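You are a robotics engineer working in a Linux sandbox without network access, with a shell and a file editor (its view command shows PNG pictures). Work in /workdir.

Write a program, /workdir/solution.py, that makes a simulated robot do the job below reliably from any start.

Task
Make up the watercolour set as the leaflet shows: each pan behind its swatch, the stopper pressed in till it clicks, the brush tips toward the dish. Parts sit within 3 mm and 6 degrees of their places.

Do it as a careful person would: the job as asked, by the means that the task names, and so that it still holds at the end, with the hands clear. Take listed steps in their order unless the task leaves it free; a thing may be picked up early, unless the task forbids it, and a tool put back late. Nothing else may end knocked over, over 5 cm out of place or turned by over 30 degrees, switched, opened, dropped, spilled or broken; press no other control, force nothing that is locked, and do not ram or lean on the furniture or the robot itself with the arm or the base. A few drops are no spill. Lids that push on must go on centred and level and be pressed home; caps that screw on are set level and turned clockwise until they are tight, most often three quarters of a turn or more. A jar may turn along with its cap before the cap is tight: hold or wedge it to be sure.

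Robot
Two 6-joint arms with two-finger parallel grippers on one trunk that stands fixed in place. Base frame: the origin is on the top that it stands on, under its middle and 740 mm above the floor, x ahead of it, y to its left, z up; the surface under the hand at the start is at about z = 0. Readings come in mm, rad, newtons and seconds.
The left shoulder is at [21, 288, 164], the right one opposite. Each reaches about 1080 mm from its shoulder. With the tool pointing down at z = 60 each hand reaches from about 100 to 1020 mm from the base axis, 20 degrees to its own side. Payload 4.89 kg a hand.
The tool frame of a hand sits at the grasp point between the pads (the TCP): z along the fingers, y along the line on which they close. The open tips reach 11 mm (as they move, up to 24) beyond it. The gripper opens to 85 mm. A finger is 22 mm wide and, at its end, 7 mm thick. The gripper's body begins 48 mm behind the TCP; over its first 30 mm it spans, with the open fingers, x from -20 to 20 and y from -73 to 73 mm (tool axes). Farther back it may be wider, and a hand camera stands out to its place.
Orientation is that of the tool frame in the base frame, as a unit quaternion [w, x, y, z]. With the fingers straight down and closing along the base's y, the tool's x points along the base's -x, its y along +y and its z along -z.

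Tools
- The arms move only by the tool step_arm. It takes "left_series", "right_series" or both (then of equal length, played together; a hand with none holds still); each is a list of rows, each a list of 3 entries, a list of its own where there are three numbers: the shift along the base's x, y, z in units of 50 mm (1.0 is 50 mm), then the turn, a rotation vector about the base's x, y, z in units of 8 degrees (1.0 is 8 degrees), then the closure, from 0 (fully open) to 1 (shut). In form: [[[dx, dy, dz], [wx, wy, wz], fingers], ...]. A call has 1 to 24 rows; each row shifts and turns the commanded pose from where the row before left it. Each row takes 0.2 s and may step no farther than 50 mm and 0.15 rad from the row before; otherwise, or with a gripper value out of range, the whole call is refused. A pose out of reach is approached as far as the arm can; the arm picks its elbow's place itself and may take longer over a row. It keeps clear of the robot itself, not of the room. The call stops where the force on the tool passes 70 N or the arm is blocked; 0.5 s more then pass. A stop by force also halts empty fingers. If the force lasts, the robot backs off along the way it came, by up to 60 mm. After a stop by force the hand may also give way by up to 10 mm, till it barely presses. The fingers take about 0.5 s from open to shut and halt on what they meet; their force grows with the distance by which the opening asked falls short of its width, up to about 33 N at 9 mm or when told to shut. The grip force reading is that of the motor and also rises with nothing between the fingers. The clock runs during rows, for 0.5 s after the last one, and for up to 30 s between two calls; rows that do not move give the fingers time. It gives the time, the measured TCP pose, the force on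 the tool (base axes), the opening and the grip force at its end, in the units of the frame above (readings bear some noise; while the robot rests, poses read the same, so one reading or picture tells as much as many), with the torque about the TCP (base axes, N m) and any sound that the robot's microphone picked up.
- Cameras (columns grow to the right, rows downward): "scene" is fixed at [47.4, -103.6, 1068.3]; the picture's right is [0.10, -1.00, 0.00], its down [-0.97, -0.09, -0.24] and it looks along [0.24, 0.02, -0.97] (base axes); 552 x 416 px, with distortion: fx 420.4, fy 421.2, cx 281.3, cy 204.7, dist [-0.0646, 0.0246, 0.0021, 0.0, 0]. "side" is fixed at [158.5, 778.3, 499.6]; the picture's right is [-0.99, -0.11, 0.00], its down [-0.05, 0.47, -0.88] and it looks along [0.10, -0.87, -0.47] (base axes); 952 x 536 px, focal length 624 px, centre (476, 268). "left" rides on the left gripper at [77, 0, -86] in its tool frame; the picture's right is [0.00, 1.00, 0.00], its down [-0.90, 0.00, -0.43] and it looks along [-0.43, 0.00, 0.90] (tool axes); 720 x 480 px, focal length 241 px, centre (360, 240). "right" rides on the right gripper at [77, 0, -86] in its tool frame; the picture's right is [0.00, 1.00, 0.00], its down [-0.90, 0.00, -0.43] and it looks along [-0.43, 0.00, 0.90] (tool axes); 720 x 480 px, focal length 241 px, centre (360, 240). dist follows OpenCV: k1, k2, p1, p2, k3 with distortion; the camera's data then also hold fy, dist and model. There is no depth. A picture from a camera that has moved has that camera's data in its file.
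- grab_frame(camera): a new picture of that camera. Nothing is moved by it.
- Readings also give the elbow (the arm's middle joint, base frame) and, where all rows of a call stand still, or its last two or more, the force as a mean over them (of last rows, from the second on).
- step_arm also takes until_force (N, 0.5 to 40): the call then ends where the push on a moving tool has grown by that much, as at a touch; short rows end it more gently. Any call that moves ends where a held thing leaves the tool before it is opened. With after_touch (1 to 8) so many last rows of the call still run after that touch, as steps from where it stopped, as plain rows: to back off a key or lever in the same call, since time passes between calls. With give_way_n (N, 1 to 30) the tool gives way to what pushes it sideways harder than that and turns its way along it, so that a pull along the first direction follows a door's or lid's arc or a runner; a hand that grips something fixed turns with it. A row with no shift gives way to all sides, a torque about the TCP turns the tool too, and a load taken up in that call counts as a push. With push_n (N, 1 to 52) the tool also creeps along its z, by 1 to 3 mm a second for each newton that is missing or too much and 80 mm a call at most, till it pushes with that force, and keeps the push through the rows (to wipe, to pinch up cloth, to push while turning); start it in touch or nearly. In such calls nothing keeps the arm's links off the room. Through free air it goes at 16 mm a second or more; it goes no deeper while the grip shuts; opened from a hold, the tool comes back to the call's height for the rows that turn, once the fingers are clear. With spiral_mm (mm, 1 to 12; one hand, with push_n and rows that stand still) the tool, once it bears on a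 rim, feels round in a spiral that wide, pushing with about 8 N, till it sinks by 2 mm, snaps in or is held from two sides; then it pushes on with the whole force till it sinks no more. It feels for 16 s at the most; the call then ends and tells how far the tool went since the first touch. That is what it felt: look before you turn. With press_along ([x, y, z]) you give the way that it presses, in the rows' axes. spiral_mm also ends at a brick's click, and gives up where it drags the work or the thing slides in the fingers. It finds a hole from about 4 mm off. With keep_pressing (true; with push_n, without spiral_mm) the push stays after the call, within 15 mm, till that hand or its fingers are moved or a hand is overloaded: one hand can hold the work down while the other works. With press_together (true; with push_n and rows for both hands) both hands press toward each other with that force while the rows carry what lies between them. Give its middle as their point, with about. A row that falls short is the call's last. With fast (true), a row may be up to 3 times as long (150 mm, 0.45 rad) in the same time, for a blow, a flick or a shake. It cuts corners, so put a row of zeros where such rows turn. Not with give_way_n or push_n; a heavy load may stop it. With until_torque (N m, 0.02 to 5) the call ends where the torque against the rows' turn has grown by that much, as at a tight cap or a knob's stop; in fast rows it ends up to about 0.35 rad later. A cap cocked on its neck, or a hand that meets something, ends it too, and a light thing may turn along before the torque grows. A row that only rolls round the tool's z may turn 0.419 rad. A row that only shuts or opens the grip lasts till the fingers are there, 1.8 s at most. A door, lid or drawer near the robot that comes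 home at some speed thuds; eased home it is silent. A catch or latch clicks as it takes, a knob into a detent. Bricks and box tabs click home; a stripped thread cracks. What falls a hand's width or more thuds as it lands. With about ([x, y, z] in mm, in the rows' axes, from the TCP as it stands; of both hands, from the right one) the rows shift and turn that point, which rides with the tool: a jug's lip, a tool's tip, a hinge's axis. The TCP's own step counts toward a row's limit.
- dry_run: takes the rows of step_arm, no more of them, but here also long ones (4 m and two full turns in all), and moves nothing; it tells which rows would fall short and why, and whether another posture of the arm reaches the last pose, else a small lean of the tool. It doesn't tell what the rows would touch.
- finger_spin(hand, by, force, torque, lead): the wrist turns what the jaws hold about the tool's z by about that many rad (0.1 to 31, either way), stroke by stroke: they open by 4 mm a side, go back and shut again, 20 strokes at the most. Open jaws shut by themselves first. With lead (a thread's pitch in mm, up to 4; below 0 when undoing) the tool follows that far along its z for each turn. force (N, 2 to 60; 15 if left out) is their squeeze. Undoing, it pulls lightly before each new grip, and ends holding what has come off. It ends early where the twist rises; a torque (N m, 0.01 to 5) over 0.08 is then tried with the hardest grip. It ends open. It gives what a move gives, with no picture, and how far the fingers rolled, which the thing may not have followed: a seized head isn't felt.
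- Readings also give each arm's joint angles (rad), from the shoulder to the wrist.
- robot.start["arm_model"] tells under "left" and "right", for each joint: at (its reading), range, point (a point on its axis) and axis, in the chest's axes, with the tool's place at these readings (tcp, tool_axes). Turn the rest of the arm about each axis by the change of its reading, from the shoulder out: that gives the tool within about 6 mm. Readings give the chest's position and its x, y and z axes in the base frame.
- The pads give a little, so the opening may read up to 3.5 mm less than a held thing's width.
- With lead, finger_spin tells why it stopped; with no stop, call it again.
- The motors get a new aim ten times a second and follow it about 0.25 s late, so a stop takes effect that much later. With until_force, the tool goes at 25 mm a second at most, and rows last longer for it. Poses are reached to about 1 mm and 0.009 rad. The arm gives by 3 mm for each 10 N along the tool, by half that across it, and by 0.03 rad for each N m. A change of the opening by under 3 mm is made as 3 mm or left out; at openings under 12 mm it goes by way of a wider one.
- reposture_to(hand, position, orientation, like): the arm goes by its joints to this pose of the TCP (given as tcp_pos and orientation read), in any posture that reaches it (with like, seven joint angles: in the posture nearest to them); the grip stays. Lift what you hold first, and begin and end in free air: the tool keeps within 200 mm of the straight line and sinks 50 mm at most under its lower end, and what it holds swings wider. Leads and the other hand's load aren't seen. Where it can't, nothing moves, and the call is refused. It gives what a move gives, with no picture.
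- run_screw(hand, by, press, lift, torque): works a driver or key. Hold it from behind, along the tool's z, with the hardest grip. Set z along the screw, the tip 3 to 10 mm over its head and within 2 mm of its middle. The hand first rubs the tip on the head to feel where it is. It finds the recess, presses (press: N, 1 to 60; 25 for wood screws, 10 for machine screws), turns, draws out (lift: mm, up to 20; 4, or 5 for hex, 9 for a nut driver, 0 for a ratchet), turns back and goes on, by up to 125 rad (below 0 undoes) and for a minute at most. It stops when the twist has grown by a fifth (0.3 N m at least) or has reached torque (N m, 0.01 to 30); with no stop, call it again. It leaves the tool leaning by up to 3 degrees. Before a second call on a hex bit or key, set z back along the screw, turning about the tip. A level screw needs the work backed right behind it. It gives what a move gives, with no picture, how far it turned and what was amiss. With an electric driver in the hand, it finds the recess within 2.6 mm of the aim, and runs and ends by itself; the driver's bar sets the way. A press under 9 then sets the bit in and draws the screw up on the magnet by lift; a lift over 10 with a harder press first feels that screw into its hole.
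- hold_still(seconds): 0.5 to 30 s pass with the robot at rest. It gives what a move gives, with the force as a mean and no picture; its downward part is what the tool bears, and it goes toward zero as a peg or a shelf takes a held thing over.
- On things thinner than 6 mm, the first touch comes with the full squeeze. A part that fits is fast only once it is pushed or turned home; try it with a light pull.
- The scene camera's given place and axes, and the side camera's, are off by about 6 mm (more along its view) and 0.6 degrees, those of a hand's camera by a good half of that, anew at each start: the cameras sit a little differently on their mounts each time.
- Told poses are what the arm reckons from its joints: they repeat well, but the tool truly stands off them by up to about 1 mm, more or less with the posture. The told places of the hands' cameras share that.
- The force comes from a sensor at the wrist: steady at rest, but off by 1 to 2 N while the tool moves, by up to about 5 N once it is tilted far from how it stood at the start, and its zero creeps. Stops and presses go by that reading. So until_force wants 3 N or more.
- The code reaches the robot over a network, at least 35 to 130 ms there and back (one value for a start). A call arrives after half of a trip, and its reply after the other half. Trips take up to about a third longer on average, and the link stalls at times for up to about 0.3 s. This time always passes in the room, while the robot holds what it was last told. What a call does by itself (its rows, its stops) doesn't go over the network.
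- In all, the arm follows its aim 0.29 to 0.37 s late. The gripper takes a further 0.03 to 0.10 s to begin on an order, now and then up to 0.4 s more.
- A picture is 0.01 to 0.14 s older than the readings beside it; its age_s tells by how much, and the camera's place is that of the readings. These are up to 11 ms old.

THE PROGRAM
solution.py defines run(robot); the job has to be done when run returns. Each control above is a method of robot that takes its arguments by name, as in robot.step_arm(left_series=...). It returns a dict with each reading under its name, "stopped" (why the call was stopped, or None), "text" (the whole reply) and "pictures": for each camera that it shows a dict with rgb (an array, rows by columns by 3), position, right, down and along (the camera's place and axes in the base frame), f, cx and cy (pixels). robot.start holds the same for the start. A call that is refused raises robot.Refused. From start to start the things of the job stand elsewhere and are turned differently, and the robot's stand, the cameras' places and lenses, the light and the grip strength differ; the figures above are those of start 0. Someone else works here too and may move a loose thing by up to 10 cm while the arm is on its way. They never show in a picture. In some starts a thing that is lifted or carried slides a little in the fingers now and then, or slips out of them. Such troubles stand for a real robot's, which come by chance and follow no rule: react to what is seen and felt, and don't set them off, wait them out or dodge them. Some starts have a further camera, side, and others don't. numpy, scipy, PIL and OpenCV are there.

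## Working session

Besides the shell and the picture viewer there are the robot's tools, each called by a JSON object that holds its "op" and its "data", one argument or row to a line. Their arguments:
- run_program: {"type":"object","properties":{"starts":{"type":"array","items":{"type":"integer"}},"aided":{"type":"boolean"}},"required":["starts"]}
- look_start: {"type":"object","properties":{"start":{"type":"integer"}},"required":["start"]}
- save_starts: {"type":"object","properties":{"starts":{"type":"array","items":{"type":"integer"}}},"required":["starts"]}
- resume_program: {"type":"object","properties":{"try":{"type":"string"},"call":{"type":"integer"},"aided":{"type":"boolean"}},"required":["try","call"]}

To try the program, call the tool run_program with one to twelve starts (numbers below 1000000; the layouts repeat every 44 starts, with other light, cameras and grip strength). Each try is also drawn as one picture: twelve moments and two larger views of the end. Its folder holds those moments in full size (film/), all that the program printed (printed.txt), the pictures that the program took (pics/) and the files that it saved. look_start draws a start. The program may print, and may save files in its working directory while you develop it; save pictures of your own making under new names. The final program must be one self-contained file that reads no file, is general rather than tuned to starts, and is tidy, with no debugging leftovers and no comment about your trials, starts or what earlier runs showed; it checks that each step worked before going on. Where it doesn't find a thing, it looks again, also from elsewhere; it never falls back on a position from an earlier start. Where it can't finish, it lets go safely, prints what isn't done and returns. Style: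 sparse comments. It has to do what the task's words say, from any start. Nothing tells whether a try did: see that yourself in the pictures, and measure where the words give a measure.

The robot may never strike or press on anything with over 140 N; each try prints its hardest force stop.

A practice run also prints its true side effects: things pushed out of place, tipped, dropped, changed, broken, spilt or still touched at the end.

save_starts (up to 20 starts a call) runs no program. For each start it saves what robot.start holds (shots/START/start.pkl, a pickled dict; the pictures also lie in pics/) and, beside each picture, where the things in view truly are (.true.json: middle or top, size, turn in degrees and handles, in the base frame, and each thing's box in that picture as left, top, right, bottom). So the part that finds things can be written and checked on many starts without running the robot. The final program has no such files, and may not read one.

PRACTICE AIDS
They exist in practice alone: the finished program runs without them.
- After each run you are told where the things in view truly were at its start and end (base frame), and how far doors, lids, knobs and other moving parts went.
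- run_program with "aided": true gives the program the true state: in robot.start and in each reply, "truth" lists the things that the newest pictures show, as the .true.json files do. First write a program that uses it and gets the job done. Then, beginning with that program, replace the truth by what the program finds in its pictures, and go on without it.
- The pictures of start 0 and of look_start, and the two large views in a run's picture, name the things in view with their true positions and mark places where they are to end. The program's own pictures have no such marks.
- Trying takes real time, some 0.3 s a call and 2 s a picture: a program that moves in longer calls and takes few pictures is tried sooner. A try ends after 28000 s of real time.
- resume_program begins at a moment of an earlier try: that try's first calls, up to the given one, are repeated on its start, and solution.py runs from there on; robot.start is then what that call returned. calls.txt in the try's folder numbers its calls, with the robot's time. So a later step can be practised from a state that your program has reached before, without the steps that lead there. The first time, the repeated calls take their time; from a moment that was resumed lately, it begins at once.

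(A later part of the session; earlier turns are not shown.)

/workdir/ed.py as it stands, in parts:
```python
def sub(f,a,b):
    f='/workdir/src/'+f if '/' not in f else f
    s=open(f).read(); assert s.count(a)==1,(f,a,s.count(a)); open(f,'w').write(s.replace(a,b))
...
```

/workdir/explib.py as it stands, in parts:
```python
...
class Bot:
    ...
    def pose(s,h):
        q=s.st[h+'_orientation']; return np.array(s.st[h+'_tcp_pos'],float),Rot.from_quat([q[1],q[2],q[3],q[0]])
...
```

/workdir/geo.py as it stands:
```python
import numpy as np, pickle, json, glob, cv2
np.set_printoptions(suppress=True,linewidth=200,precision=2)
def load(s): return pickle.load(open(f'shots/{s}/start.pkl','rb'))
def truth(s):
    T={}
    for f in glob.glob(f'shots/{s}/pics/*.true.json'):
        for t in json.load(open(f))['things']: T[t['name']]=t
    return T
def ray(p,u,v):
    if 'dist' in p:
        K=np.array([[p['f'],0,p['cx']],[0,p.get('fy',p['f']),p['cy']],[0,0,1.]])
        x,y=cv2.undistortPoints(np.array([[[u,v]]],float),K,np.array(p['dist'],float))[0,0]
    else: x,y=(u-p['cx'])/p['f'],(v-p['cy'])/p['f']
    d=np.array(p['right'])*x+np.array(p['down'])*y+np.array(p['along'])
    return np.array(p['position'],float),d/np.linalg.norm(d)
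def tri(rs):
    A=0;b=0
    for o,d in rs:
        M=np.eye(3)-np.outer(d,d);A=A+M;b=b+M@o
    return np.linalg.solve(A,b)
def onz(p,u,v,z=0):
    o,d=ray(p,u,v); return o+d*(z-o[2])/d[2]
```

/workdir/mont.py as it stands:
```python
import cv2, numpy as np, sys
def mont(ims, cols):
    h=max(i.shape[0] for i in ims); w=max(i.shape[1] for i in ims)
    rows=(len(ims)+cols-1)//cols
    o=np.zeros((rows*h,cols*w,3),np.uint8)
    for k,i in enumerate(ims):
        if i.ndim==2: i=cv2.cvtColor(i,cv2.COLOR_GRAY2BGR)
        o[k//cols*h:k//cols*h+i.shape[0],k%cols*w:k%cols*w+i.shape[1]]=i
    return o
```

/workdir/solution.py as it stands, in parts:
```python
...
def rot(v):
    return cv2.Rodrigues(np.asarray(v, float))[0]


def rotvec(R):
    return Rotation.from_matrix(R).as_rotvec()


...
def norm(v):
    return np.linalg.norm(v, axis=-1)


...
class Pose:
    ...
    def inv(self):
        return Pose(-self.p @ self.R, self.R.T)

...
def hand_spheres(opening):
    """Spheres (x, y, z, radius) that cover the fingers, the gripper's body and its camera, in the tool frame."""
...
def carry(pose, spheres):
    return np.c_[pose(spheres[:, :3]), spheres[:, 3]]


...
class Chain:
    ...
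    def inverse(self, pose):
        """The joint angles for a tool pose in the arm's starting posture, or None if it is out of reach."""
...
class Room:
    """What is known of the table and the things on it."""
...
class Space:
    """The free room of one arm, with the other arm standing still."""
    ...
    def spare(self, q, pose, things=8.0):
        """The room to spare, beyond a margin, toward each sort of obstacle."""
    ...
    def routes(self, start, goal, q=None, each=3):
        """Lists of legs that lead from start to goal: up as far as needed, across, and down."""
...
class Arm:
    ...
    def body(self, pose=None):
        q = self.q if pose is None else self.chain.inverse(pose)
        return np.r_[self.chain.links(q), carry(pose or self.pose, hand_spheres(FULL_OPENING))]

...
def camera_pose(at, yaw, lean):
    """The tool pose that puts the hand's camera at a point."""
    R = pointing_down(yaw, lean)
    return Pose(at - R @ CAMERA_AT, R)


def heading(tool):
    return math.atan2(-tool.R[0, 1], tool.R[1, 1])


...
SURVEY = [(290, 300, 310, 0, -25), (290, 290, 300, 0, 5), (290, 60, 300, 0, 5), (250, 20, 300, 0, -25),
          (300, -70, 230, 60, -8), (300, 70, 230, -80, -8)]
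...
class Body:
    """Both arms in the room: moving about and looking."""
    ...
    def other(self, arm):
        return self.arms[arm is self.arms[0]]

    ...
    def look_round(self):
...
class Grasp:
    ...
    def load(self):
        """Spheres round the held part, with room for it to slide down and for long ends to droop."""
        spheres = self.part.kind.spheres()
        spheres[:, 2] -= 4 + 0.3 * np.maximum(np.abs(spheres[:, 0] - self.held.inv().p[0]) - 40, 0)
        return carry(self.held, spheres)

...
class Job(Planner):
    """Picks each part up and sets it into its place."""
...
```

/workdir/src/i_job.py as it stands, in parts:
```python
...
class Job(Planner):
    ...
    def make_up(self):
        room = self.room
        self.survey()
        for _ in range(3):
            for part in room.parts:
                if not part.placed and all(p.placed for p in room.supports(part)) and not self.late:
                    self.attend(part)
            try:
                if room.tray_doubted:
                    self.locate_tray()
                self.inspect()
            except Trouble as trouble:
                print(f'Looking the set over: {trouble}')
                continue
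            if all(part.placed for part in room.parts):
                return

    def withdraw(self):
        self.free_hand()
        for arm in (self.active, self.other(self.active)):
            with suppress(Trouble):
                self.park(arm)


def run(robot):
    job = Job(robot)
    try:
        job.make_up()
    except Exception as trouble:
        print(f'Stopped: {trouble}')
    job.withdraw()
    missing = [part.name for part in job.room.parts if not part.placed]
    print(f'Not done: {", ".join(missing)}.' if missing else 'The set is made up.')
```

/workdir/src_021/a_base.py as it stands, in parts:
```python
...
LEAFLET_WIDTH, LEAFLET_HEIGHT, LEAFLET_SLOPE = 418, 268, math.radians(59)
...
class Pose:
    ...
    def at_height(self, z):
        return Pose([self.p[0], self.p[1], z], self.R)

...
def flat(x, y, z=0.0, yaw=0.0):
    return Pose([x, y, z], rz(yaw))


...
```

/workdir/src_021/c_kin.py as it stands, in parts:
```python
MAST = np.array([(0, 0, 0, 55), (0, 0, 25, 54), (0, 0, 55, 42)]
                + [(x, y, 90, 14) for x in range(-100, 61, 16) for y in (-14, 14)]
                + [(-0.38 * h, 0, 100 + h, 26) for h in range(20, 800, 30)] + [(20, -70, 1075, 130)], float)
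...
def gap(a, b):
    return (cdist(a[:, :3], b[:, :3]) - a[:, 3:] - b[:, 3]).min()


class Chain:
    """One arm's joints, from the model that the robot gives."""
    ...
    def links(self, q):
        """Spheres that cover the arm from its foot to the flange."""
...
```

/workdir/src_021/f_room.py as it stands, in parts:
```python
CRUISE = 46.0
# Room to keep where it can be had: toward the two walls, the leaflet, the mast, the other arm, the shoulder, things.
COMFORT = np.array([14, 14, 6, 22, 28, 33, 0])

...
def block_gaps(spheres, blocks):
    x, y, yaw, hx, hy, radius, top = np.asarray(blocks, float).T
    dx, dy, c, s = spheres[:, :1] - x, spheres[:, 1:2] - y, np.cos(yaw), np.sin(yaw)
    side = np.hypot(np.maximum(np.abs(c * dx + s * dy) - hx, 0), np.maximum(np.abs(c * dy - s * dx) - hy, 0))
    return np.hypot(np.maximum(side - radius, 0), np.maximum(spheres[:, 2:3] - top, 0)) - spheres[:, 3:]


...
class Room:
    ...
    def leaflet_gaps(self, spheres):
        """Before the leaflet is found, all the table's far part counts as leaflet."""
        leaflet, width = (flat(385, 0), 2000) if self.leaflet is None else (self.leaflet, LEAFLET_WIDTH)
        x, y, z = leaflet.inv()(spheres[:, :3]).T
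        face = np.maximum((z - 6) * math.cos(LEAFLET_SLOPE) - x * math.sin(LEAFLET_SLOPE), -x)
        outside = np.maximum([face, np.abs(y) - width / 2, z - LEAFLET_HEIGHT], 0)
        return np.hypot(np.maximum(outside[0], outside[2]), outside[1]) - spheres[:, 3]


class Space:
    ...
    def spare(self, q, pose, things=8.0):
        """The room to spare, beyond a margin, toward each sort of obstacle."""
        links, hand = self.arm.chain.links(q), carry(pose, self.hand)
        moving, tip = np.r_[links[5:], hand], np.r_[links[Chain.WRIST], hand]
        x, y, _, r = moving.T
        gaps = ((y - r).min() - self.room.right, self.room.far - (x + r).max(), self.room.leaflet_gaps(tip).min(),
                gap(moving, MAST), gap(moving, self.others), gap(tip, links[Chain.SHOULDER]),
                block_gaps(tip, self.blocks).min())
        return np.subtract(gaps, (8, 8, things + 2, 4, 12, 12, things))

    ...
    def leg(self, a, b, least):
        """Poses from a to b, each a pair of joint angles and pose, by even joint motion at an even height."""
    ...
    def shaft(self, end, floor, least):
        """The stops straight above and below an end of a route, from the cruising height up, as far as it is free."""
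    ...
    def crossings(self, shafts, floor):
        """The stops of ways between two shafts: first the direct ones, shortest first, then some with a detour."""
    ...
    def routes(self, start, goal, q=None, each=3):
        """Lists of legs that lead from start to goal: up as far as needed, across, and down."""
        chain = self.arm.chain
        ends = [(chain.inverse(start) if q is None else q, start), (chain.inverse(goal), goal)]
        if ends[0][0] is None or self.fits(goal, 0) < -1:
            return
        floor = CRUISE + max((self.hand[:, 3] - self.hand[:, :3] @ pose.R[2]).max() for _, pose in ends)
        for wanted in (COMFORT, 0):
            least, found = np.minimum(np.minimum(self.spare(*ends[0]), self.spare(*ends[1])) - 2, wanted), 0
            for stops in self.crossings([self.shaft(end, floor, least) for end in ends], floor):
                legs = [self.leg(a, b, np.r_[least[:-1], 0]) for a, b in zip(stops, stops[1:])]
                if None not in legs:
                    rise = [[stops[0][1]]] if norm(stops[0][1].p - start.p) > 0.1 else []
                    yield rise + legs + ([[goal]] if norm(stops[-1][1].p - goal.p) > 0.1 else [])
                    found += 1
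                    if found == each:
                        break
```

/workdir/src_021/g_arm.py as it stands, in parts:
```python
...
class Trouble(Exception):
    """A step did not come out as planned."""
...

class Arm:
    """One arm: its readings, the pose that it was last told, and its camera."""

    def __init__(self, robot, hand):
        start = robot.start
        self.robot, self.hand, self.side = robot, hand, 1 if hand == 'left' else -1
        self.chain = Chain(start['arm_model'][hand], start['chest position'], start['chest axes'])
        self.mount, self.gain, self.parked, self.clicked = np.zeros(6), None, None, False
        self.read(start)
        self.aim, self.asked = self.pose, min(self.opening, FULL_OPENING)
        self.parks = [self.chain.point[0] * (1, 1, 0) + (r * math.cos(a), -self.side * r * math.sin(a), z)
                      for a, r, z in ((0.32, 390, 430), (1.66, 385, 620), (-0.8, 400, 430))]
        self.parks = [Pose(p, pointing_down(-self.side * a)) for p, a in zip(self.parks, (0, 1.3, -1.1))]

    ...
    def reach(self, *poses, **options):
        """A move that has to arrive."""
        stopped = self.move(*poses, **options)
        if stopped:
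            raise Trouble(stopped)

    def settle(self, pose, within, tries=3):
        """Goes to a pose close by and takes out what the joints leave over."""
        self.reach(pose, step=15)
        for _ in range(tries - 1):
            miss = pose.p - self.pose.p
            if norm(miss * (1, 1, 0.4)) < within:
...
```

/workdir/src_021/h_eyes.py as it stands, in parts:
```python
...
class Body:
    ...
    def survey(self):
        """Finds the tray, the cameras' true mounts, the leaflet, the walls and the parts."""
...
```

View /workdir/v/a.png

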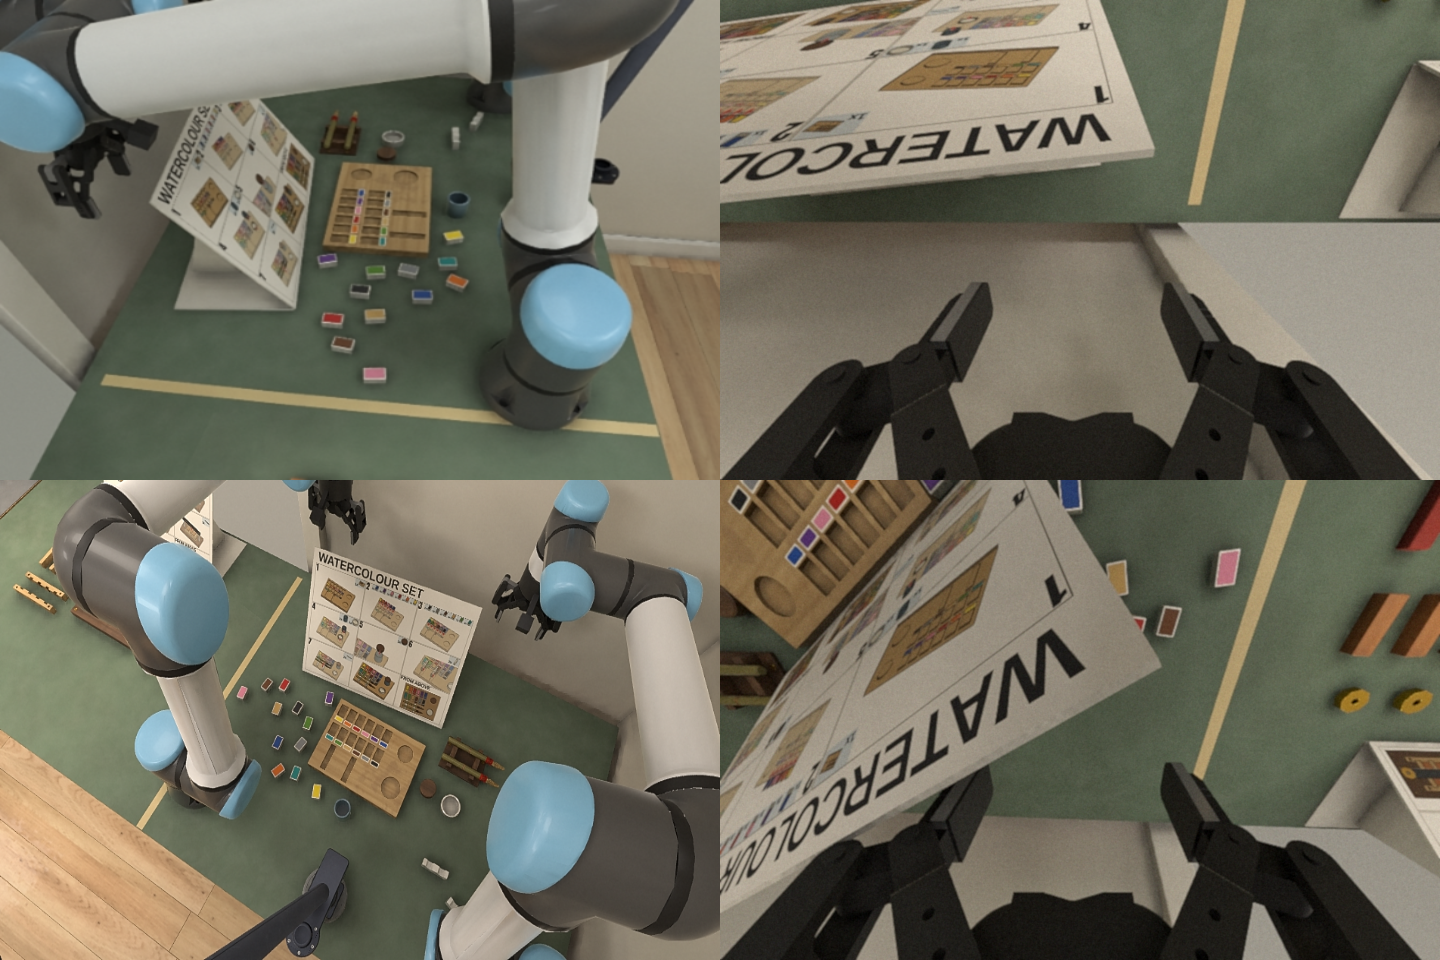

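```bash
cd /workdir && cat > u45.py <<'E'
import pickle,glob,sys,numpy as np
import solution as S
np.set_printoptions(precision=1,suppress=True,linewidth=200)
class R:
    class Refused(Exception): pass
def job(n):
    r=R(); r.start=pickle.load(open(f'shots/{n}/start.pkl','rb')); return S.Job(r)
if __name__=='__main__':
    ns=sorted(int(d.split('/')[1]) for d in glob.glob('shots/*') if d.split('/')[1].isdigit())
    for n in ns:
        try: j=job(n)
        except FileNotFoundError: continue
        out=[]
        for arm in j.arms:
            sp=S.Space(j.room,arm,j.other(arm).body(),85.2)
            out.append(f'{arm.pose.p} h{np.degrees(S.heading(arm.pose)):.0f} {sp.spare(arm.q,arm.pose)[[1,2]]}')
        print(n,*out)
    j=job(41); arm=j.arms[0]
    x,y,z,yaw,lean=S.SURVEY[0]
    goal=S.camera_pose((x,y,z),0,np.radians(lean))
    sp=S.Space(j.room,arm,j.other(arm).body(arm and j.arms[1].parks[0]),85.2)
    for legs in sp.routes(arm.pose,goal,arm.q):
        print([np.array([p.p for p in l]) for l in legs]); break
E
python u45.py
```

```text
0 [543.9 136.9 308.1] h-0 [45.2 20. ] [ 513.  -226.5  288.6] h-0 [75.3 11.8]
1 [593.3 342.2 315.4] h-0 [-4.2 27.3] [ 542.6 -142.3  319.2] h-0 [46.6 31.1]
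2 [644.5 291.6 272.6] h-0 [-55.6 -14. ] [ 538.4 -158.9  339.8] h-0 [50.3 51.7]
3 [532.7 177.1 328.9] h-0 [56.1 40.7] [ 568.6 -195.4  309.1] h-0 [20.9 21. ]
4 [600.1 233.5 239.1] h-0 [-11.6 -20.1] [ 634.3 -243.1  274.6] h-0 [-45.3 -13.5]
5 [544.4 505.  342.3] h-0 [44.4 54.2] [388.4  10.4 347.2] h-0 [191.3 148.7]
6 [593.2 471.7 265.5] h-0 [ -4.4 -14. ] [558.5 -50.6 296.7] h-0 [30.2  8.5]
7 [572.4 292.6 276.5] h-0 [ 16.4 -11.6] [ 522.5 -203.6  282.2] h0 [66.8  0.3]
8 [474.1 387.1 338.7] h0 [114.7  70.9] [ 546.  -124.3  337.2] h0 [42.7 48.9]
9 [597.3 206.7 337.3] h-0 [-7.9 49.2] [ 597.3 -405.   241. ] h-0 [ -8.3 -18.1]
10 [531.3 180.3 319.6] h-0 [57.5 31.4] [ 706.6 -379.7  243.3] h-0 [-117.2  -17. ]
11 [604.3 244.  267.2] h-0 [-15. -14.] [ 595.6 -186.   294.4] h-0 [-6.5  6.3]
12 [585.  406.7 274.5] h-0 [  4.  -13.7] [ 539.2 -155.1  336.2] h-0 [49.1 48.1]
13 [526.  321.5 277.8] h-0 [63.  -4.9] [ 544.9 -132.3  287.8] h0 [44.2 -0.4]
14 [492.6 269.6 271.7] h0 [95.9 20.4] [ 570.3 -192.1  289.2] h-0 [19.2  1.1]
15 [484.6 459.6 257.1] h-0 [104.2  19.9] [474.4 -19.9 273.8] h-0 [114.   37.3]
16 [551.4 101.6 241.7] h-0 [ 37.2 -17.6] [ 500.5 -368.1  309.5] h-0 [88.5 33.3]
17 [539.9 152.  267.6] h-0 [ 48.7 -14. ] [ 564.5 -417.4  286.2] h-0 [25.  -1.9]
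18 [517.  398.3 242.7] h-0 [ 71.7 -14. ] [554.9 -83.3 319.1] h-0 [34.1 31. ]
19 [515.7 381.3 290. ] h-0 [73.1 10.2] [553.  -94.4 315.2] h-0 [36.7 26.9]
20 [550.7 107.3 291.5] h-0 [38.2  3.4] [ 588.4 -436.9  306.6] h-0 [ 0.5 18.5]
21 [593.3 284.5 273.9] h-0 [ -4.4 -14. ] [ 560.  -198.8  346.6] h-0 [29.4 58.5]
22 [543.4 140.  315.5] h0 [46.3 27.4] [ 521.5 -205.8  267.9] h0 [67.7 -6.2]
23 [600.  410.5 255.2] h-0 [-11.3 -14.5] [ 581.8 -152.7  329.7] h-0 [ 7.  41.6]
24 [568.8 407.7 326. ] h0 [19.7 37.8] [ 548.9 -116.9  311.7] h-0 [39.7 23.6]
25 [517.  217.7 243.1] h-0 [ 71.8 -14. ] [ 599.4 -363.5  259.8] h-0 [-10.1 -14.5]
26 [515.5 221.3 335.3] h-0 [73.3 47.2] [ 517.1 -218.2  240.3] h-0 [ 72.1 -14. ]
27 [561.4 234.1 311.4] h0 [27.8 23.3] [ 511.1 -231.6  343.9] h-0 [77.8 55.8]
28 [586.3 230.2 260.2] h0 [  2.9 -14.5] [ 522.  -204.4  311.9] h-0 [66.7 23.7]
29 [627.7 329.  263.2] h-0 [-38.8 -14. ] [ 534.  -171.9  346.4] h-0 [55.  58.3]
30 [519.1 319.5 245.9] h-0 [ 70.4 -14. ] [ 539.5 -154.   293.4] h-0 [49.6  5.3]
31 [532.3 178.  328.9] h-0 [56.5 40.8] [ 594.5 -250.4  293.8] h-0 [-4.5  5.5]
32 [530.5 328.5 306.9] h0 [58.6 18.8] [557.2 -71.  301.3] h0 [32.  13.1]
33 [530.1 465.8 303.8] h-0 [59.2 15.7] [555.7 -79.3 332.1] h-0 [33.8 44. ]
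34 [551.8 278.4 340.1] h-0 [38. 52.] [ 511.3 -231.5  321.5] h-0 [77.8 33.4]
35 [504.4 370.1 252.3] h-0 [84.7  0.5] [467.4 -83.8 341.1] h-0 [121.3  77.9]
36 [621.2 395.6 247.9] h-0 [-32.5 -17. ] [555.2 -82.9 311.2] h-0 [33.7 23.1]
37 [614.2 290.5 259. ] h-0 [-25.6 -14.5] [ 551.  -101.8  270. ] h0 [ 37.6 -14. ]
38 [636.3 359.9 245.3] h-0 [-47.6 -17. ] [ 534.6 -170.7  334.7] h-0 [53.8 46.6]
39 [556.6 347.6 313.8] h-0 [32.1 25.7] [ 578.  -162.3  343.4] h-0 [11.  55.3]
40 [514.3 397.2 258.9] h-0 [74.9 -4.7] [ 548.4 -117.4  285.1] h-0 [40.5 -3.1]
41 [636.7 310.  260. ] h-0 [-47.5 -14.5] [ 619.5 -169.4  255.4] h-0 [-30.5 -14.5]
42 [582.7 273.7 335.2] h-0 [ 6.5 47.1] [ 579.3 -280.4  248.8] h-0 [  9.8 -17. ]
43 [520.5 209.1 269.8] h-0 [68.5 -4.3] [ 567.1 -255.1  298.1] h-0 [21.6 10. ]
85 [590.7 379.3 323.5] h-0 [-2.4 35.3] [553.  -93.1 239. ] h-0 [ 36.3 -20.1]
129 [498.3 258.4 309.2] h0 [90.8 34.9] [ 628.  -125.9  254.1] h0 [-38.5 -14.5]
173 [507.3 317.7 270.9] h-0 [81.9  7.6] [ 617.5 -200.4  241.8] h-0 [-28.7 -17.3]
217 [545.5 353.1 305.4] h-0 [43.4 17.3] [ 634.2 -151.7  277. ] h-0 [-45.8 -11.1]
[array([[636.7, 310. , 272. ]]), array([[616.2, 309.3, 268. ],
       [575.1, 307.9, 259.9],
       [533.6, 306.5, 251.8],
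       [491.7, 305.1, 243.8],
       [449.5, 303.8, 235.7],
       [407.4, 302.5, 227.6],
       [365.3, 301.2, 219.6],
       [323.4, 300. , 211.5]]), array([[323.4, 300. , 199.5]])]
```

```bash
cd /workdir && cat xdbg.py | cut -c1-200; cat t9.py | cut -c1-200
```

```text
import pickle as _pk
np.set_printoptions(suppress=True,linewidth=200,precision=2)
_N=[0,0]
def dbg(*a):
    if a: print(*[round(float(x),2) if isinstance(x,(float,np.floating)) else x for x in a])
def _picture(self,links,leaflet):
    picture=self.robot.grab_frame(camera=self.hand)['pictures'][self.hand]
    op=self.opening+PAD_GIVE*(self.asked==0)
    view=View(picture,self.hand,self.mount,op,links,self.gain,leaflet)
    p=dict(picture); p['rgb']=cv2.imencode('.png',p['rgb'],[cv2.IMWRITE_PNG_COMPRESSION,1])[1]
    _pk.dump((p,self.hand,self.mount,op,links.astype(np.float32),self.gain,None if leaflet is None else (leaflet.p,leaflet.R)),open(f'v{_N[0]:03d}.pkl','wb'))
    print(f'[v{_N[0]}]',end=' '); _N[0]+=1
    self.gain=view.gain
    return view
Arm.picture=_picture
def _P(p): return None if p is None else (p.p,p.R)
def _snap(J):
    r=J.room
    _pk.dump(dict(start={k:v for k,v in J.arms[0].robot.start.items() if k!='pictures'},tray=_P(r.tray),leaflet=_P(r.leaflet),far=r.far,right=r.right,stand=r.stand,
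      parts=[(_P(p.pose),p.placed,p.colour) for p in r.parts],lies=[([p.kind.upright]+p.kind.upright.fallen).index(p.kind) for p in r.parts],arms=[(a.q,_P(a.pose),a.opening,a.parked,a.mount,a.gain) fo
    print(f'[s{_N[1]}]',end=' '); _N[1]+=1
_plan=Job.plan
def _plan2(self,*a,**k):
    _snap(self); return _plan(self,*a,**k)
Job.plan=_plan2
_read=Arm.read
def _read2(self,reply):
    _read(self,reply); self.force=np.array(reply[self.hand+'_contact_force']); self.moment=np.array(reply[self.hand+'_moment'])
    for k in reply:
        if 'sound' in k or 'hear' in k: print('SOUND',k,reply[k])
    if reply['stopped'] and 'as much as was asked' not in reply['stopped']: print('STOP',reply['t'],self.pose.p,reply['stopped'][:200])
Arm.read=_read2
_run=run
def run(robot):
    try: _run(robot)
    finally: print('\n'+' '*2600+'\nend')
exec(open('dev.py').read())
_d=dbg
for s in map(int,sys.argv[1:]):
    class R: start=geo.load(s)
    J=Job(R); Arm.can_follow=lambda s,l:True; J.use=lambda a,p=0:None; V=survey_views(s); J.look_round=lambda:V; dbg=lambda *a:None
    t=time.time(); J.survey(); print('START',s,round(time.time()-t,1),[p.name for p in J.room.parts if p.pose is None])
    for a in J.arms: a.pose=a.parks[0]; a.q=a.chain.inverse(a.pose); a.parked=0
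    out=[]
    for p in J.room.parts:
        if p.pose is None: continue
        t=time.time(); g=J.plan(p,[J.room.tray@p.place],set())
        if g is None: out.append(f'\n   !!{p.name} {p.pose.p[:2].round()} {np.degrees(p.pose.yaw):.0f} NONE ({time.time()-t:.1f}s)\n')
        else:
            out.append(f'{p.name.split()[0]}:{g.arm.hand[0]}'+(f' park{g.park}' if g.park else '')+(f' lean{np.degrees(g.lean):.0f}@{p.pose.p[:2].round()}' if g.lean else '')+(' X' if p.kind.period an
            J.active=g.arm; J.other(g.arm).parked=g.park; g.arm.parked=None
        p.placed=True; J.room.set_tray(J.room.tray)
    print(', '.join(out))
```

```bash
cd /workdir && python - <<'E'
import pickle,glob,numpy as np,math
np.set_printoptions(precision=0,suppress=True,linewidth=200)
rows={}
for f in sorted(glob.glob('runs/01[4-9]_*/s000.pkl')+glob.glob('runs/020_*/s000.pkl')):
    d=pickle.load(open(f,'rb')); n=int(f.split('start')[1].split('/')[0])
    if d['leaflet'] is None: print('none',f); continue
    p,R=d['leaflet']
    rows[n]=(p[0],p[1],math.degrees(math.atan2(R[1,0],R[0,0])),d['tray'][0][0],d['tray'][0][1],d['far'],d['right'])
A=np.array(list(rows.values()))
print(len(A)); print(A.min(0)); print(A.max(0))
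print(np.array(sorted((r[0]-r[3],r[1]-r[4],r[2]) for r in rows.values()))[[0,1,2,-3,-2,-1]])
print(sorted(round(r[0]) for r in rows.values()))
print(sorted(round(r[5]) for r in rows.values()))
print(sorted(round(r[6]) for r in rows.values()))
E
cat rp.py | head -40 | cut -c1-200; cat dev.py | cut -c1-200 | head -60
```

```text
53
[ 406. -152.   -6.  254. -101.  640. -680.]
[ 543.  125.    9.  356.   51.  744. -528.]
[[132.  57.   5.]
 [132.  57.   5.]
 [136.  76.   2.]
 [192.  18.   0.]
 [197. -16.   0.]
 [197. -17.   0.]]
[406, 407, 422, 422, 428, 429, 437, 437, 442, 447, 455, 470, 482, 484, 485, 492, 493, 497, 501, 503, 514, 515, 516, 518, 519, 522, 523, 526, 528, 528, 530, 531, 533, 534, 535, 535, 536, 536, 536, 537, 537, 537, 538, 538, 539, 539, 540, 541, 541, 541, 542, 543, 543]
[640, 640, 640, 640, 640, 644, 688, 692, 692, 692, 692, 692, 692, 692, 692, 692, 692, 692, 740, 740, 740, 740, 740, 740, 740, 740, 740, 740, 740, 740, 740, 740, 740, 740, 740, 740, 740, 740, 740, 740, 740, 740, 740, 744, 744, 744, 744, 744, 744, 744, 744, 744, 744]
[-680, -676, -676, -676, -676, -676, -628, -628, -628, -628, -628, -628, -624, -624, -580, -576, -576, -576, -576, -576, -576, -576, -576, -576, -576, -576, -576, -576, -576, -576, -576, -576, -576, -576, -576, -576, -576, -576, -576, -576, -576, -576, -528, -528, -528, -528, -528, -528, -528, -528, -528, -528, -528]
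from dev import *
import re
def picks(pattern):
    """(run, snapshot, name, key, pre, held, [hover], seated)"""
    out=[]
    for d in sorted(glob.glob('runs/'+pattern)):
        cur=None
        for l in open(d+'/printed.txt'):
            v=re.findall(r'\[v(\d+)\]',l); s=re.findall(r'\[s(\d+)\]',l)
            t=re.sub(r'\[[vs]\d+\] ','',l).strip()
            if v: lastv=int(v[-1])
            if s: lasts=int(s[-1])
            if m:=re.match(r'plan (.*?) (\(.*?\)) ',t):
                cur=dict(run=d[5:],snap=lasts,name=m[1],key=eval(m[2]),pre=None,held=None,hover=[],seated=None,ends=[]); out.append(cur)
            elif cur is None: continue
            elif t.startswith('pre '): cur['pre']=lastv
            elif t.startswith('held '): cur['held']=lastv
            elif t.startswith('hand '): cur['hover'].append(lastv)
            elif t.startswith('seated '): cur['seated']=lastv
            elif m:=re.match(r'down .*? end \[(.*?)\]',t): cur['ends'].append(np.array(m[1].split(),float))
    return out
def part_of(c):
    J=RS(c['run'],c['snap']); return J,[p for p in J.room.parts if p.name==c['name']][0]
def show(v,kind,pose,colour,r=45,N=400,reach=2):
    e=kind.edges(v,pose,colour); m=match_edges(v,e,pose,reach); miss=m.linearise(pose)[0]
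    P=pose([0,0,kind.size[2]/2]); c=v.project(P); rr=r*v.f[0]/v.local(P)[2]; S=N/(2*rr); im=crop(v,P,r,N)
    T=lambda uv:tuple(((uv-c+rr)*S).round().astype(int))
    for p,s in zip(pose(e[:,:3]),v.sees(pose(e[:,:3]))): cv2.circle(im,T(v.project(p)),1,(255,0,0) if s else (0,0,255),-1)
    for uv,k in zip(m.pixels,miss): cv2.circle(im,T(uv),1,(0,255,0) if abs(k)<0.9 else (255,255,0),-1)
    return im
def sheet(ims,n=4,f='v/a.png'):
    ims=list(ims)
    while len(ims)%n: ims.append(ims[0]*0)
    save(f,np.vstack([np.hstack(ims[i:i+n]) for i in range(0,len(ims),n)]))
def lab(im,s): cv2.putText(im,s,(5,18),0,0.55,(255,255,0),2); return im
import glob,pickle,sys,time
for f in sorted(glob.glob('/workdir/src/*.py')): exec(compile(open(f).read(),f,'exec'))
import geo
from mont import mont
np.set_printoptions(suppress=True,linewidth=200,precision=2)
def L(f): return pickle.load(open(f,'rb'))
def save(f,im): cv2.imwrite(f,np.clip(im,0,255).astype(np.uint8)[...,::-1] if im.ndim==3 else np.clip(im,0,255).astype(np.uint8))
RUNS={0:'runs/005_start0'}; RUNS.update({s:f'runs/006_start{s}' for s in (1,5,9,11,14,15,19,20,25,30)})
def survey_views(s):
    d=geo.load(s); ch={h:Chain(d['arm_model'][h],d['chest position'],d['chest axes']) for h in HANDS}; V=[]; gain={}
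    q={h:ch[h].inverse(Pose([380,400 if h=='left' else -380,330],pointing_down())) for h in HANDS}; park=dict(q)
    for k in range(12):
        h=HANDS[k//6]; p=L(f'{RUNS[s]}/s{k}.pkl'); v=View(p,h,np.zeros(6),85,MAST,gain.get(h)); gain[h]=v.gain
        qq=dict(park); qq[h]=q[h]=ch[h].inverse(v.tool); v.links=np.r_[ch['left'].links(qq['left']),ch['right'].links(qq['right']),MAST]; V.append(v)
    return V
def cal_views(s):
    V=survey_views(s); p,yaw,m=L('cal.pkl')[s]
    for v in V: v.set_mount(m[v.hand])
    return V,flat(p[0],p[1],0,yaw),m
def img_of(T): return np.clip(T.rgb*120,0,255).astype(np.uint8)[::-1].copy()
def dbg(*a): print(*[round(float(x),2) if isinstance(x,(float,np.floating)) else x for x in a])
def RV(run,k):
    p,h,m,o,l,g,lf=L(glob.glob(f'runs/{run}/v{k:03d}.pkl')[0]); p['rgb']=cv2.imdecode(p['rgb'],1)
    return View(p,h,m,o,l.astype(float),g,None if lf is None else Pose(*lf))
def vis(v): return (255*np.clip(v.img/2.1,0,1)**0.8).astype(np.uint8)
def RS(run,k):
    d=L(glob.glob(f'runs/{run}/s{k:03d}.pkl')[0]); P=lambda t:None if t is None else Pose(*t)
    class R: start=d['start']
    J=Job(R); r=J.room; r.tray,r.leaflet,r.far,r.right,r.stand=P(d['tray']),P(d['leaflet']),d['far'],d['right'],d['stand']
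    for p,(a,b,c) in zip(r.parts,d['parts']): p.pose,p.placed,p.colour,p.doubted=P(a),b,c,a is None
    for a,(q,pose,o,pk,m,g) in zip(J.arms,d['arms']): a.q,a.pose,a.aim,a.opening,a.parked,a.mount,a.gain=q,P(pose),P(pose),o,pk,m,g
    for p,k in zip(r.parts,d.get('lies',[])): p.kind=([p.kind]+p.kind.fallen)[k]
    J.active=J.arms[d['active']]
    return J
def crop(v,P,r_mm,N=400,pts=None):
    c=v.project(np.array(P,float)); r=r_mm*v.f[0]/v.local(np.array(P,float))[2]
    x0,y0=c[0]-r,c[1]-r; S=N/(2*r)
    M=np.array([[S,0,-S*x0],[0,S,-S*y0]])
    im=cv2.warpAffine(vis(v),M,(N,N),flags=cv2.INTER_CUBIC)
    if pts is not None:
        for p in v.project(pts): cv2.circle(im,tuple((M@np.r_[p,1]).round().astype(int)),1,(255,0,0),-1)
    return im
```

```bash
cd /workdir && python t9.py 0 1 5 9 11 14 15 19 20 25 30 > /tmp/t9_before.txt 2>&1; python - <<'E'
from ed import *
sub('f_room.py',"""toward the two walls, the leaflet, the mast, the other arm, the shoulder, things.
COMFORT = np.array([14, 14, 6, 22, 28, 33, 0])""","""toward the two walls, the mast, the other arm, the shoulder, the leaflet, things.
COMFORT = np.array([14, 14, 22, 28, 33, 6, 0])""")
sub('f_room.py',"""        gaps = ((y - r).min() - self.room.right, self.room.far - (x + r).max(), self.room.leaflet_gaps(tip).min(),
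                gap(moving, MAST), gap(moving, self.others), gap(tip, links[Chain.SHOULDER]),
                block_gaps(tip, self.blocks).min())
        return np.subtract(gaps, (8, 8, things + 2, 4, 12, 12, things))""","""        gaps = ((y - r).min() - self.room.right, self.room.far - (x + r).max(),
                gap(moving, MAST), gap(moving, self.others), gap(tip, links[Chain.SHOULDER]),
                self.room.leaflet_gaps(tip).min(), block_gaps(tip, self.blocks).min())
        return np.subtract(gaps, (8, 8, 4, 12, 12, things + 2, things))""")
sub('f_room.py',"""            for stops in self.crossings([self.shaft(end, floor, least) for end in ends], floor):
                legs = [self.leg(a, b, np.r_[least[:-1], 0]) for a, b in zip(stops, stops[1:])]""","""            across = np.r_[least[:-2], np.maximum(least[-2:], 0)]
            for stops in self.crossings([self.shaft(end, floor, least) for end in ends], floor):
                legs = [self.leg(a, b, across) for a, b in zip(stops, stops[1:])]""")
sub('f_room.py',"(flat(385, 0), 2000)","(flat(360, 0), 2000)")
sub('g_arm.py','''class Arm:
''','''class Knocked(Exception):
    """An arm keeps running into something, so that going on would do harm."""


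class Arm:
''')
sub('g_arm.py',"        self.mount, self.gain, self.parked, self.clicked = np.zeros(6), None, None, False\n",
 "        self.mount, self.gain, self.parked, self.clicked, self.knocks = np.zeros(6), None, None, False, 0\n")
sub('g_arm.py',"""        if stopped:
            raise Trouble(stopped)
""","""        if stopped:
            self.knocks += any(word in stopped for word in ('limit', 'blocked'))
            raise Knocked(stopped) if self.knocks > 1 else Trouble(stopped)

    def rise_over_leaflet(self):
        if self.pose.p[2] < LEAFLET_HEIGHT + 70:
            self.reach(self.pose.at_height(LEAFLET_HEIGHT + 70), step=30)
""")
sub('i_job.py',"""        room = self.room
        self.survey()
""","""        room = self.room
        for arm in self.arms:
            arm.rise_over_leaflet()
        self.survey()
""")
sub('i_job.py',"""    job.withdraw()
""","""    with suppress(Knocked):
        job.withdraw()
""")
E
python build.py; python t9.py 0 1 5 9 11 14 15 19 20 25 30 > /tmp/t9_after.txt 2>&1; diff <(sed 's/^START \([0-9]*\) [0-9.]*/START \1/; s/ \?([0-9.]*s)//g' /tmp/t9_before.txt) <(sed 's/^START \([0-9]*\) [0-9.]*/START \1/; s/ \?([0-9.]*s)//g' /tmp/t9_after.txt) | cut -c1-400; head -c 600 /tmp/t9_after.txt
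cat runs/*/printed.txt | grep -a -o "stopped in row [0-9]* ([a-z ]*): [^;(]*" | sed 's/stopped in row [0-9]* ([a-z ]*): //; s/[0-9]\+/N/g' | sort | uniq -c; cat runs/*/printed.txt | grep -a -i -o ".\{0,60\}\(out of reach\|blocked\).\{0,100\}" | sed 's/[0-9.]\+/N/g' | sort | uniq -c | sort -rn | head -8
```

```text
START 0 7.9 []
yellow:l lean-12@[303. 109.], orange:l, red:l, pink:l lean-12@[309. 329.], purple:l, blue:l, teal:l, green:l, beige:l, brown:r, grey:r lean-12@[110.  35.], black:l, pot:l lean12@[ 250. -462.] (1.5s), dish:l, stopper:r, left:r X, right:r lean-12@[  99. -148.] X, back:r, front:r
START 1 8.1 []
yellow:l lean-12@[129. 183.], orange:l lean-12@[128. 233.], red:l lean-12@[316. 283.], pink:r, purple:l, blue:r, teal:r, green:r, beige:r park1, brown:r park1, grey:l, black:r, pot:l park1 lean-12@[  34. -157.], dish:l park1, stopper:r, left:r lean-12@[118.  64.] X, right:r lean-12@[ 170. -2      4 it sank and bears again, or is held from two sides
     10 the arm was blocked 
    127 the force on the tool changed by as much as was asked
      8 the force on the tool passed its limit at N N 
     14 the held thing left the tool
     11 blue pan: right hand out of reach, approached as far as the arm can
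      6 pot: left hand out of reach, approached as far as the arm can
      6 dish: left hand out of reach, approached as far as the arm can
      4 N N N] stopped in row N (left hand): the arm was blocked (arm near the other arm); the commanded pose is now the measured one
      3 stopper: left hand out of reach, approached as far as the arm can
      3 left rest: left hand out of reach, approached as far as the arm can
      3 black pan: right hand out of reach, approached as far as the arm can
      3 beige pan: right hand out of reach, approached as far as the arm can
```

```bash
cd /workdir && diff -r src_021 src | cut -c1-160; grep -a -H -o "the arm was blocked[^;]*" runs/*/printed.txt | sed 's/[0-9.]\+ /N /g' | sort | uniq -c; md5sum solution.py
```

```text
diff -r src_021/f_room.py src/f_room.py
2,3c2,3
< # Room to keep where it can be had: toward the two walls, the leaflet, the mast, the other arm, the shoulder, things.
< COMFORT = np.array([14, 14, 6, 22, 28, 33, 0])
---
> # Room to keep where it can be had: toward the two walls, the mast, the other arm, the shoulder, the leaflet, things.
> COMFORT = np.array([14, 14, 22, 28, 33, 6, 0])
127c127
<         leaflet, width = (flat(385, 0), 2000) if self.leaflet is None else (self.leaflet, LEAFLET_WIDTH)
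---
>         leaflet, width = (flat(360, 0), 2000) if self.leaflet is None else (self.leaflet, LEAFLET_WIDTH)
146c146
<         gaps = ((y - r).min() - self.room.right, self.room.far - (x + r).max(), self.room.leaflet_gaps(tip).min(),
---
>         gaps = ((y - r).min() - self.room.right, self.room.far - (x + r).max(),
148,149c148,149
<                 block_gaps(tip, self.blocks).min())
<         return np.subtract(gaps, (8, 8, things + 2, 4, 12, 12, things))
---
>                 self.room.leaflet_gaps(tip).min(), block_gaps(tip, self.blocks).min())
>         return np.subtract(gaps, (8, 8, 4, 12, 12, things + 2, things))
206a207
>             across = np.r_[least[:-2], np.maximum(least[-2:], 0)]
208c209
<                 legs = [self.leg(a, b, np.r_[least[:-1], 0]) for a, b in zip(stops, stops[1:])]
---
>                 legs = [self.leg(a, b, across) for a, b in zip(stops, stops[1:])]
diff -r src_021/g_arm.py src/g_arm.py
11a12,15
> class Knocked(Exception):
>     """An arm keeps running into something, so that going on would do harm."""
> 
> 
19c23
<         self.mount, self.gain, self.parked, self.clicked = np.zeros(6), None, None, False
---
>         self.mount, self.gain, self.parked, self.clicked, self.knocks = np.zeros(6), None, None, False, 0
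84c88,93
<             raise Trouble(stopped)
---
>             self.knocks += any(word in stopped for word in ('limit', 'blocked'))
>             raise Knocked(stopped) if self.knocks > 1 else Trouble(stopped)
> 
>     def rise_over_leaflet(self):
>         if self.pose.p[2] < LEAFLET_HEIGHT + 70:
>             self.reach(self.pose.at_height(LEAFLET_HEIGHT + 70), step=30)
diff -r src_021/i_job.py src/i_job.py
375a376,377
>         for arm in self.arms:
>             arm.rise_over_leaflet()
404c406,407
<     job.withdraw()
---
>     with suppress(Knocked):
>         job.withdraw()
      1 runs/006_start15/printed.txt:the arm was blocked (forearm on something outside)
      1 runs/006_start30/printed.txt:the arm was blocked (forearm on something outside)
      3 runs/011_start14/printed.txt:the arm was blocked (arm near the other arm)
      1 runs/011_start14/printed.txt:the arm was blocked (hand on the other arm)
      1 runs/011_start15/printed.txt:the arm was blocked (arm near the other arm)
      3 runs/013_start0/printed.txt:the arm was blocked (forearm on something outside)
c540766bb48e59d42d030a0fb263beeb  solution.py
```

```bash
cd /workdir && python - <<'E'
from ed import *
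sub('g_arm.py',"self.knocks += any(word in stopped for word in ('limit', 'blocked'))","self.knocks += 'limit' in stopped or ('blocked' in stopped and 'near' not in stopped)")
E
python build.py && cat > u46.py <<'E'
# offline: run the opening moves on a kinematic stand-in and measure the gap to worst-case leaflets
import pickle,glob,sys,numpy as np,importlib.util,math
spec=importlib.util.spec_from_file_location('S',sys.argv[1]); S=importlib.util.module_from_spec(spec); sys.modules['S']=S; spec.loader.exec_module(S)
np.set_printoptions(precision=0,suppress=True,linewidth=200)
LEAF=[S.flat(x,y,0,math.radians(a)) for x in (400,440,490,545) for y in (-160,0,140) for a in (-10,0,10)]
def gaps(sph):
    r=S.Room(); out=[]
    for l in LEAF:
        x,y,z=l.inv()(sph[:,:3]).T
        s,c=math.sin(S.LEAFLET_SLOPE),math.cos(S.LEAFLET_SLOPE)
        u=np.clip(x*c+z*s,0,S.LEAFLET_HEIGHT/s); d=np.sqrt((x-u*c)**2+(z-u*s)**2+np.maximum(abs(y)-209,0)**2)-sph[:,3]
        out.append(d.min())
    return np.array(out)
class R:
    class Refused(Exception): pass
H=S.hand_spheres(85.2)
log={}
def move(self,*poses,opening=None,**k):
    self.parked=None
    for p in poses:
        n=max(1,int(S.norm(p.p-self.pose.p)/8))
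        for t in np.arange(1,n+1)/n:
            q=S.Pose(self.pose.p+t*(p.p-self.pose.p),S.rot(t*S.rotvec(p.R@self.pose.R.T))@self.pose.R)
            log[self.hand]=np.minimum(log[self.hand],gaps(S.carry(q,H)))
        self.pose=self.aim=p
    self.q=self.chain.inverse(self.pose)
S.Arm.move=move; S.Arm.can_follow=lambda s,l:True; S.Body.look=lambda s,a:1
ns=sorted(int(d.split('/')[1]) for d in glob.glob('shots/*/start.pkl') if d.split('/')[1].isdigit())
res=[]
for n in ns:
    r=R(); r.start=pickle.load(open(f'shots/{n}/start.pkl','rb')); j=S.Job(r)
    g0={a.hand:gaps(S.carry(a.pose,H)) for a in j.arms}
    ok=(g0['left']>15)&(g0['right']>15)
    log.update(g0)
    for a in j.arms:
        if hasattr(a,'rise_over_leaflet'): a.rise_over_leaflet()
    V=j.look_round()
    res.append((n,len(V),round(min(log['left'][ok].min(),log['right'][ok].min()))))
print(res)
E
python u46.py runs/021_start41/solution.py; python u46.py solution.py
```

```text
[(0, 12, 11), (1, 12, 8), (2, 12, -5), (3, 12, 31), (4, 12, -13), (5, 12, 30), (6, 12, -6), (7, 12, -2), (8, 12, 36), (9, 12, 3), (10, 12, 3), (11, 12, -6), (12, 12, -4), (13, 12, 19), (14, 12, 22), (15, 12, 28), (16, 12, 15), (17, 12, 22), (18, 12, 36), (19, 12, 36), (20, 12, 17), (21, 12, -4), (22, 12, 17), (23, 12, -6), (24, 12, 19), (25, 12, 12), (26, 12, 19), (27, 12, 12), (28, 12, -7), (29, 12, -6), (30, 12, 15), (31, 12, 16), (32, 12, 17), (33, 12, 16), (34, 12, 31), (35, 12, 26), (36, 12, -10), (37, 12, -6), (38, 12, -8), (39, 12, 13), (40, 12, 17), (41, 12, -6), (42, 12, 16), (43, 12, 20), (85, 12, 17), (129, 12, -1), (173, 12, 0), (217, 12, 15)]
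[(0, 12, 23), (1, 12, 21), (2, 12, 21), (3, 12, 31), (4, 12, 21), (5, 12, 30), (6, 12, 19), (7, 12, 16), (8, 12, 36), (9, 12, 15), (10, 12, 36), (11, 12, 16), (12, 12, 16), (13, 12, 19), (14, 12, 22), (15, 12, 34), (16, 12, 15), (17, 12, 22), (18, 12, 36), (19, 12, 36), (20, 12, 17), (21, 12, 19), (22, 12, 20), (23, 12, 22), (24, 12, 27), (25, 12, 17), (26, 12, 19), (27, 12, 26), (28, 12, 18), (29, 12, 15), (30, 12, 15), (31, 12, 16), (32, 12, 23), (33, 12, 36), (34, 12, 31), (35, 12, 26), (36, 12, 17), (37, 12, 16), (38, 12, 19), (39, 12, 27), (40, 12, 17), (41, 12, 22), (42, 12, 16), (43, 12, 20), (85, 12, 17), (129, 12, 15), (173, 12, 20), (217, 12, 21)]
```

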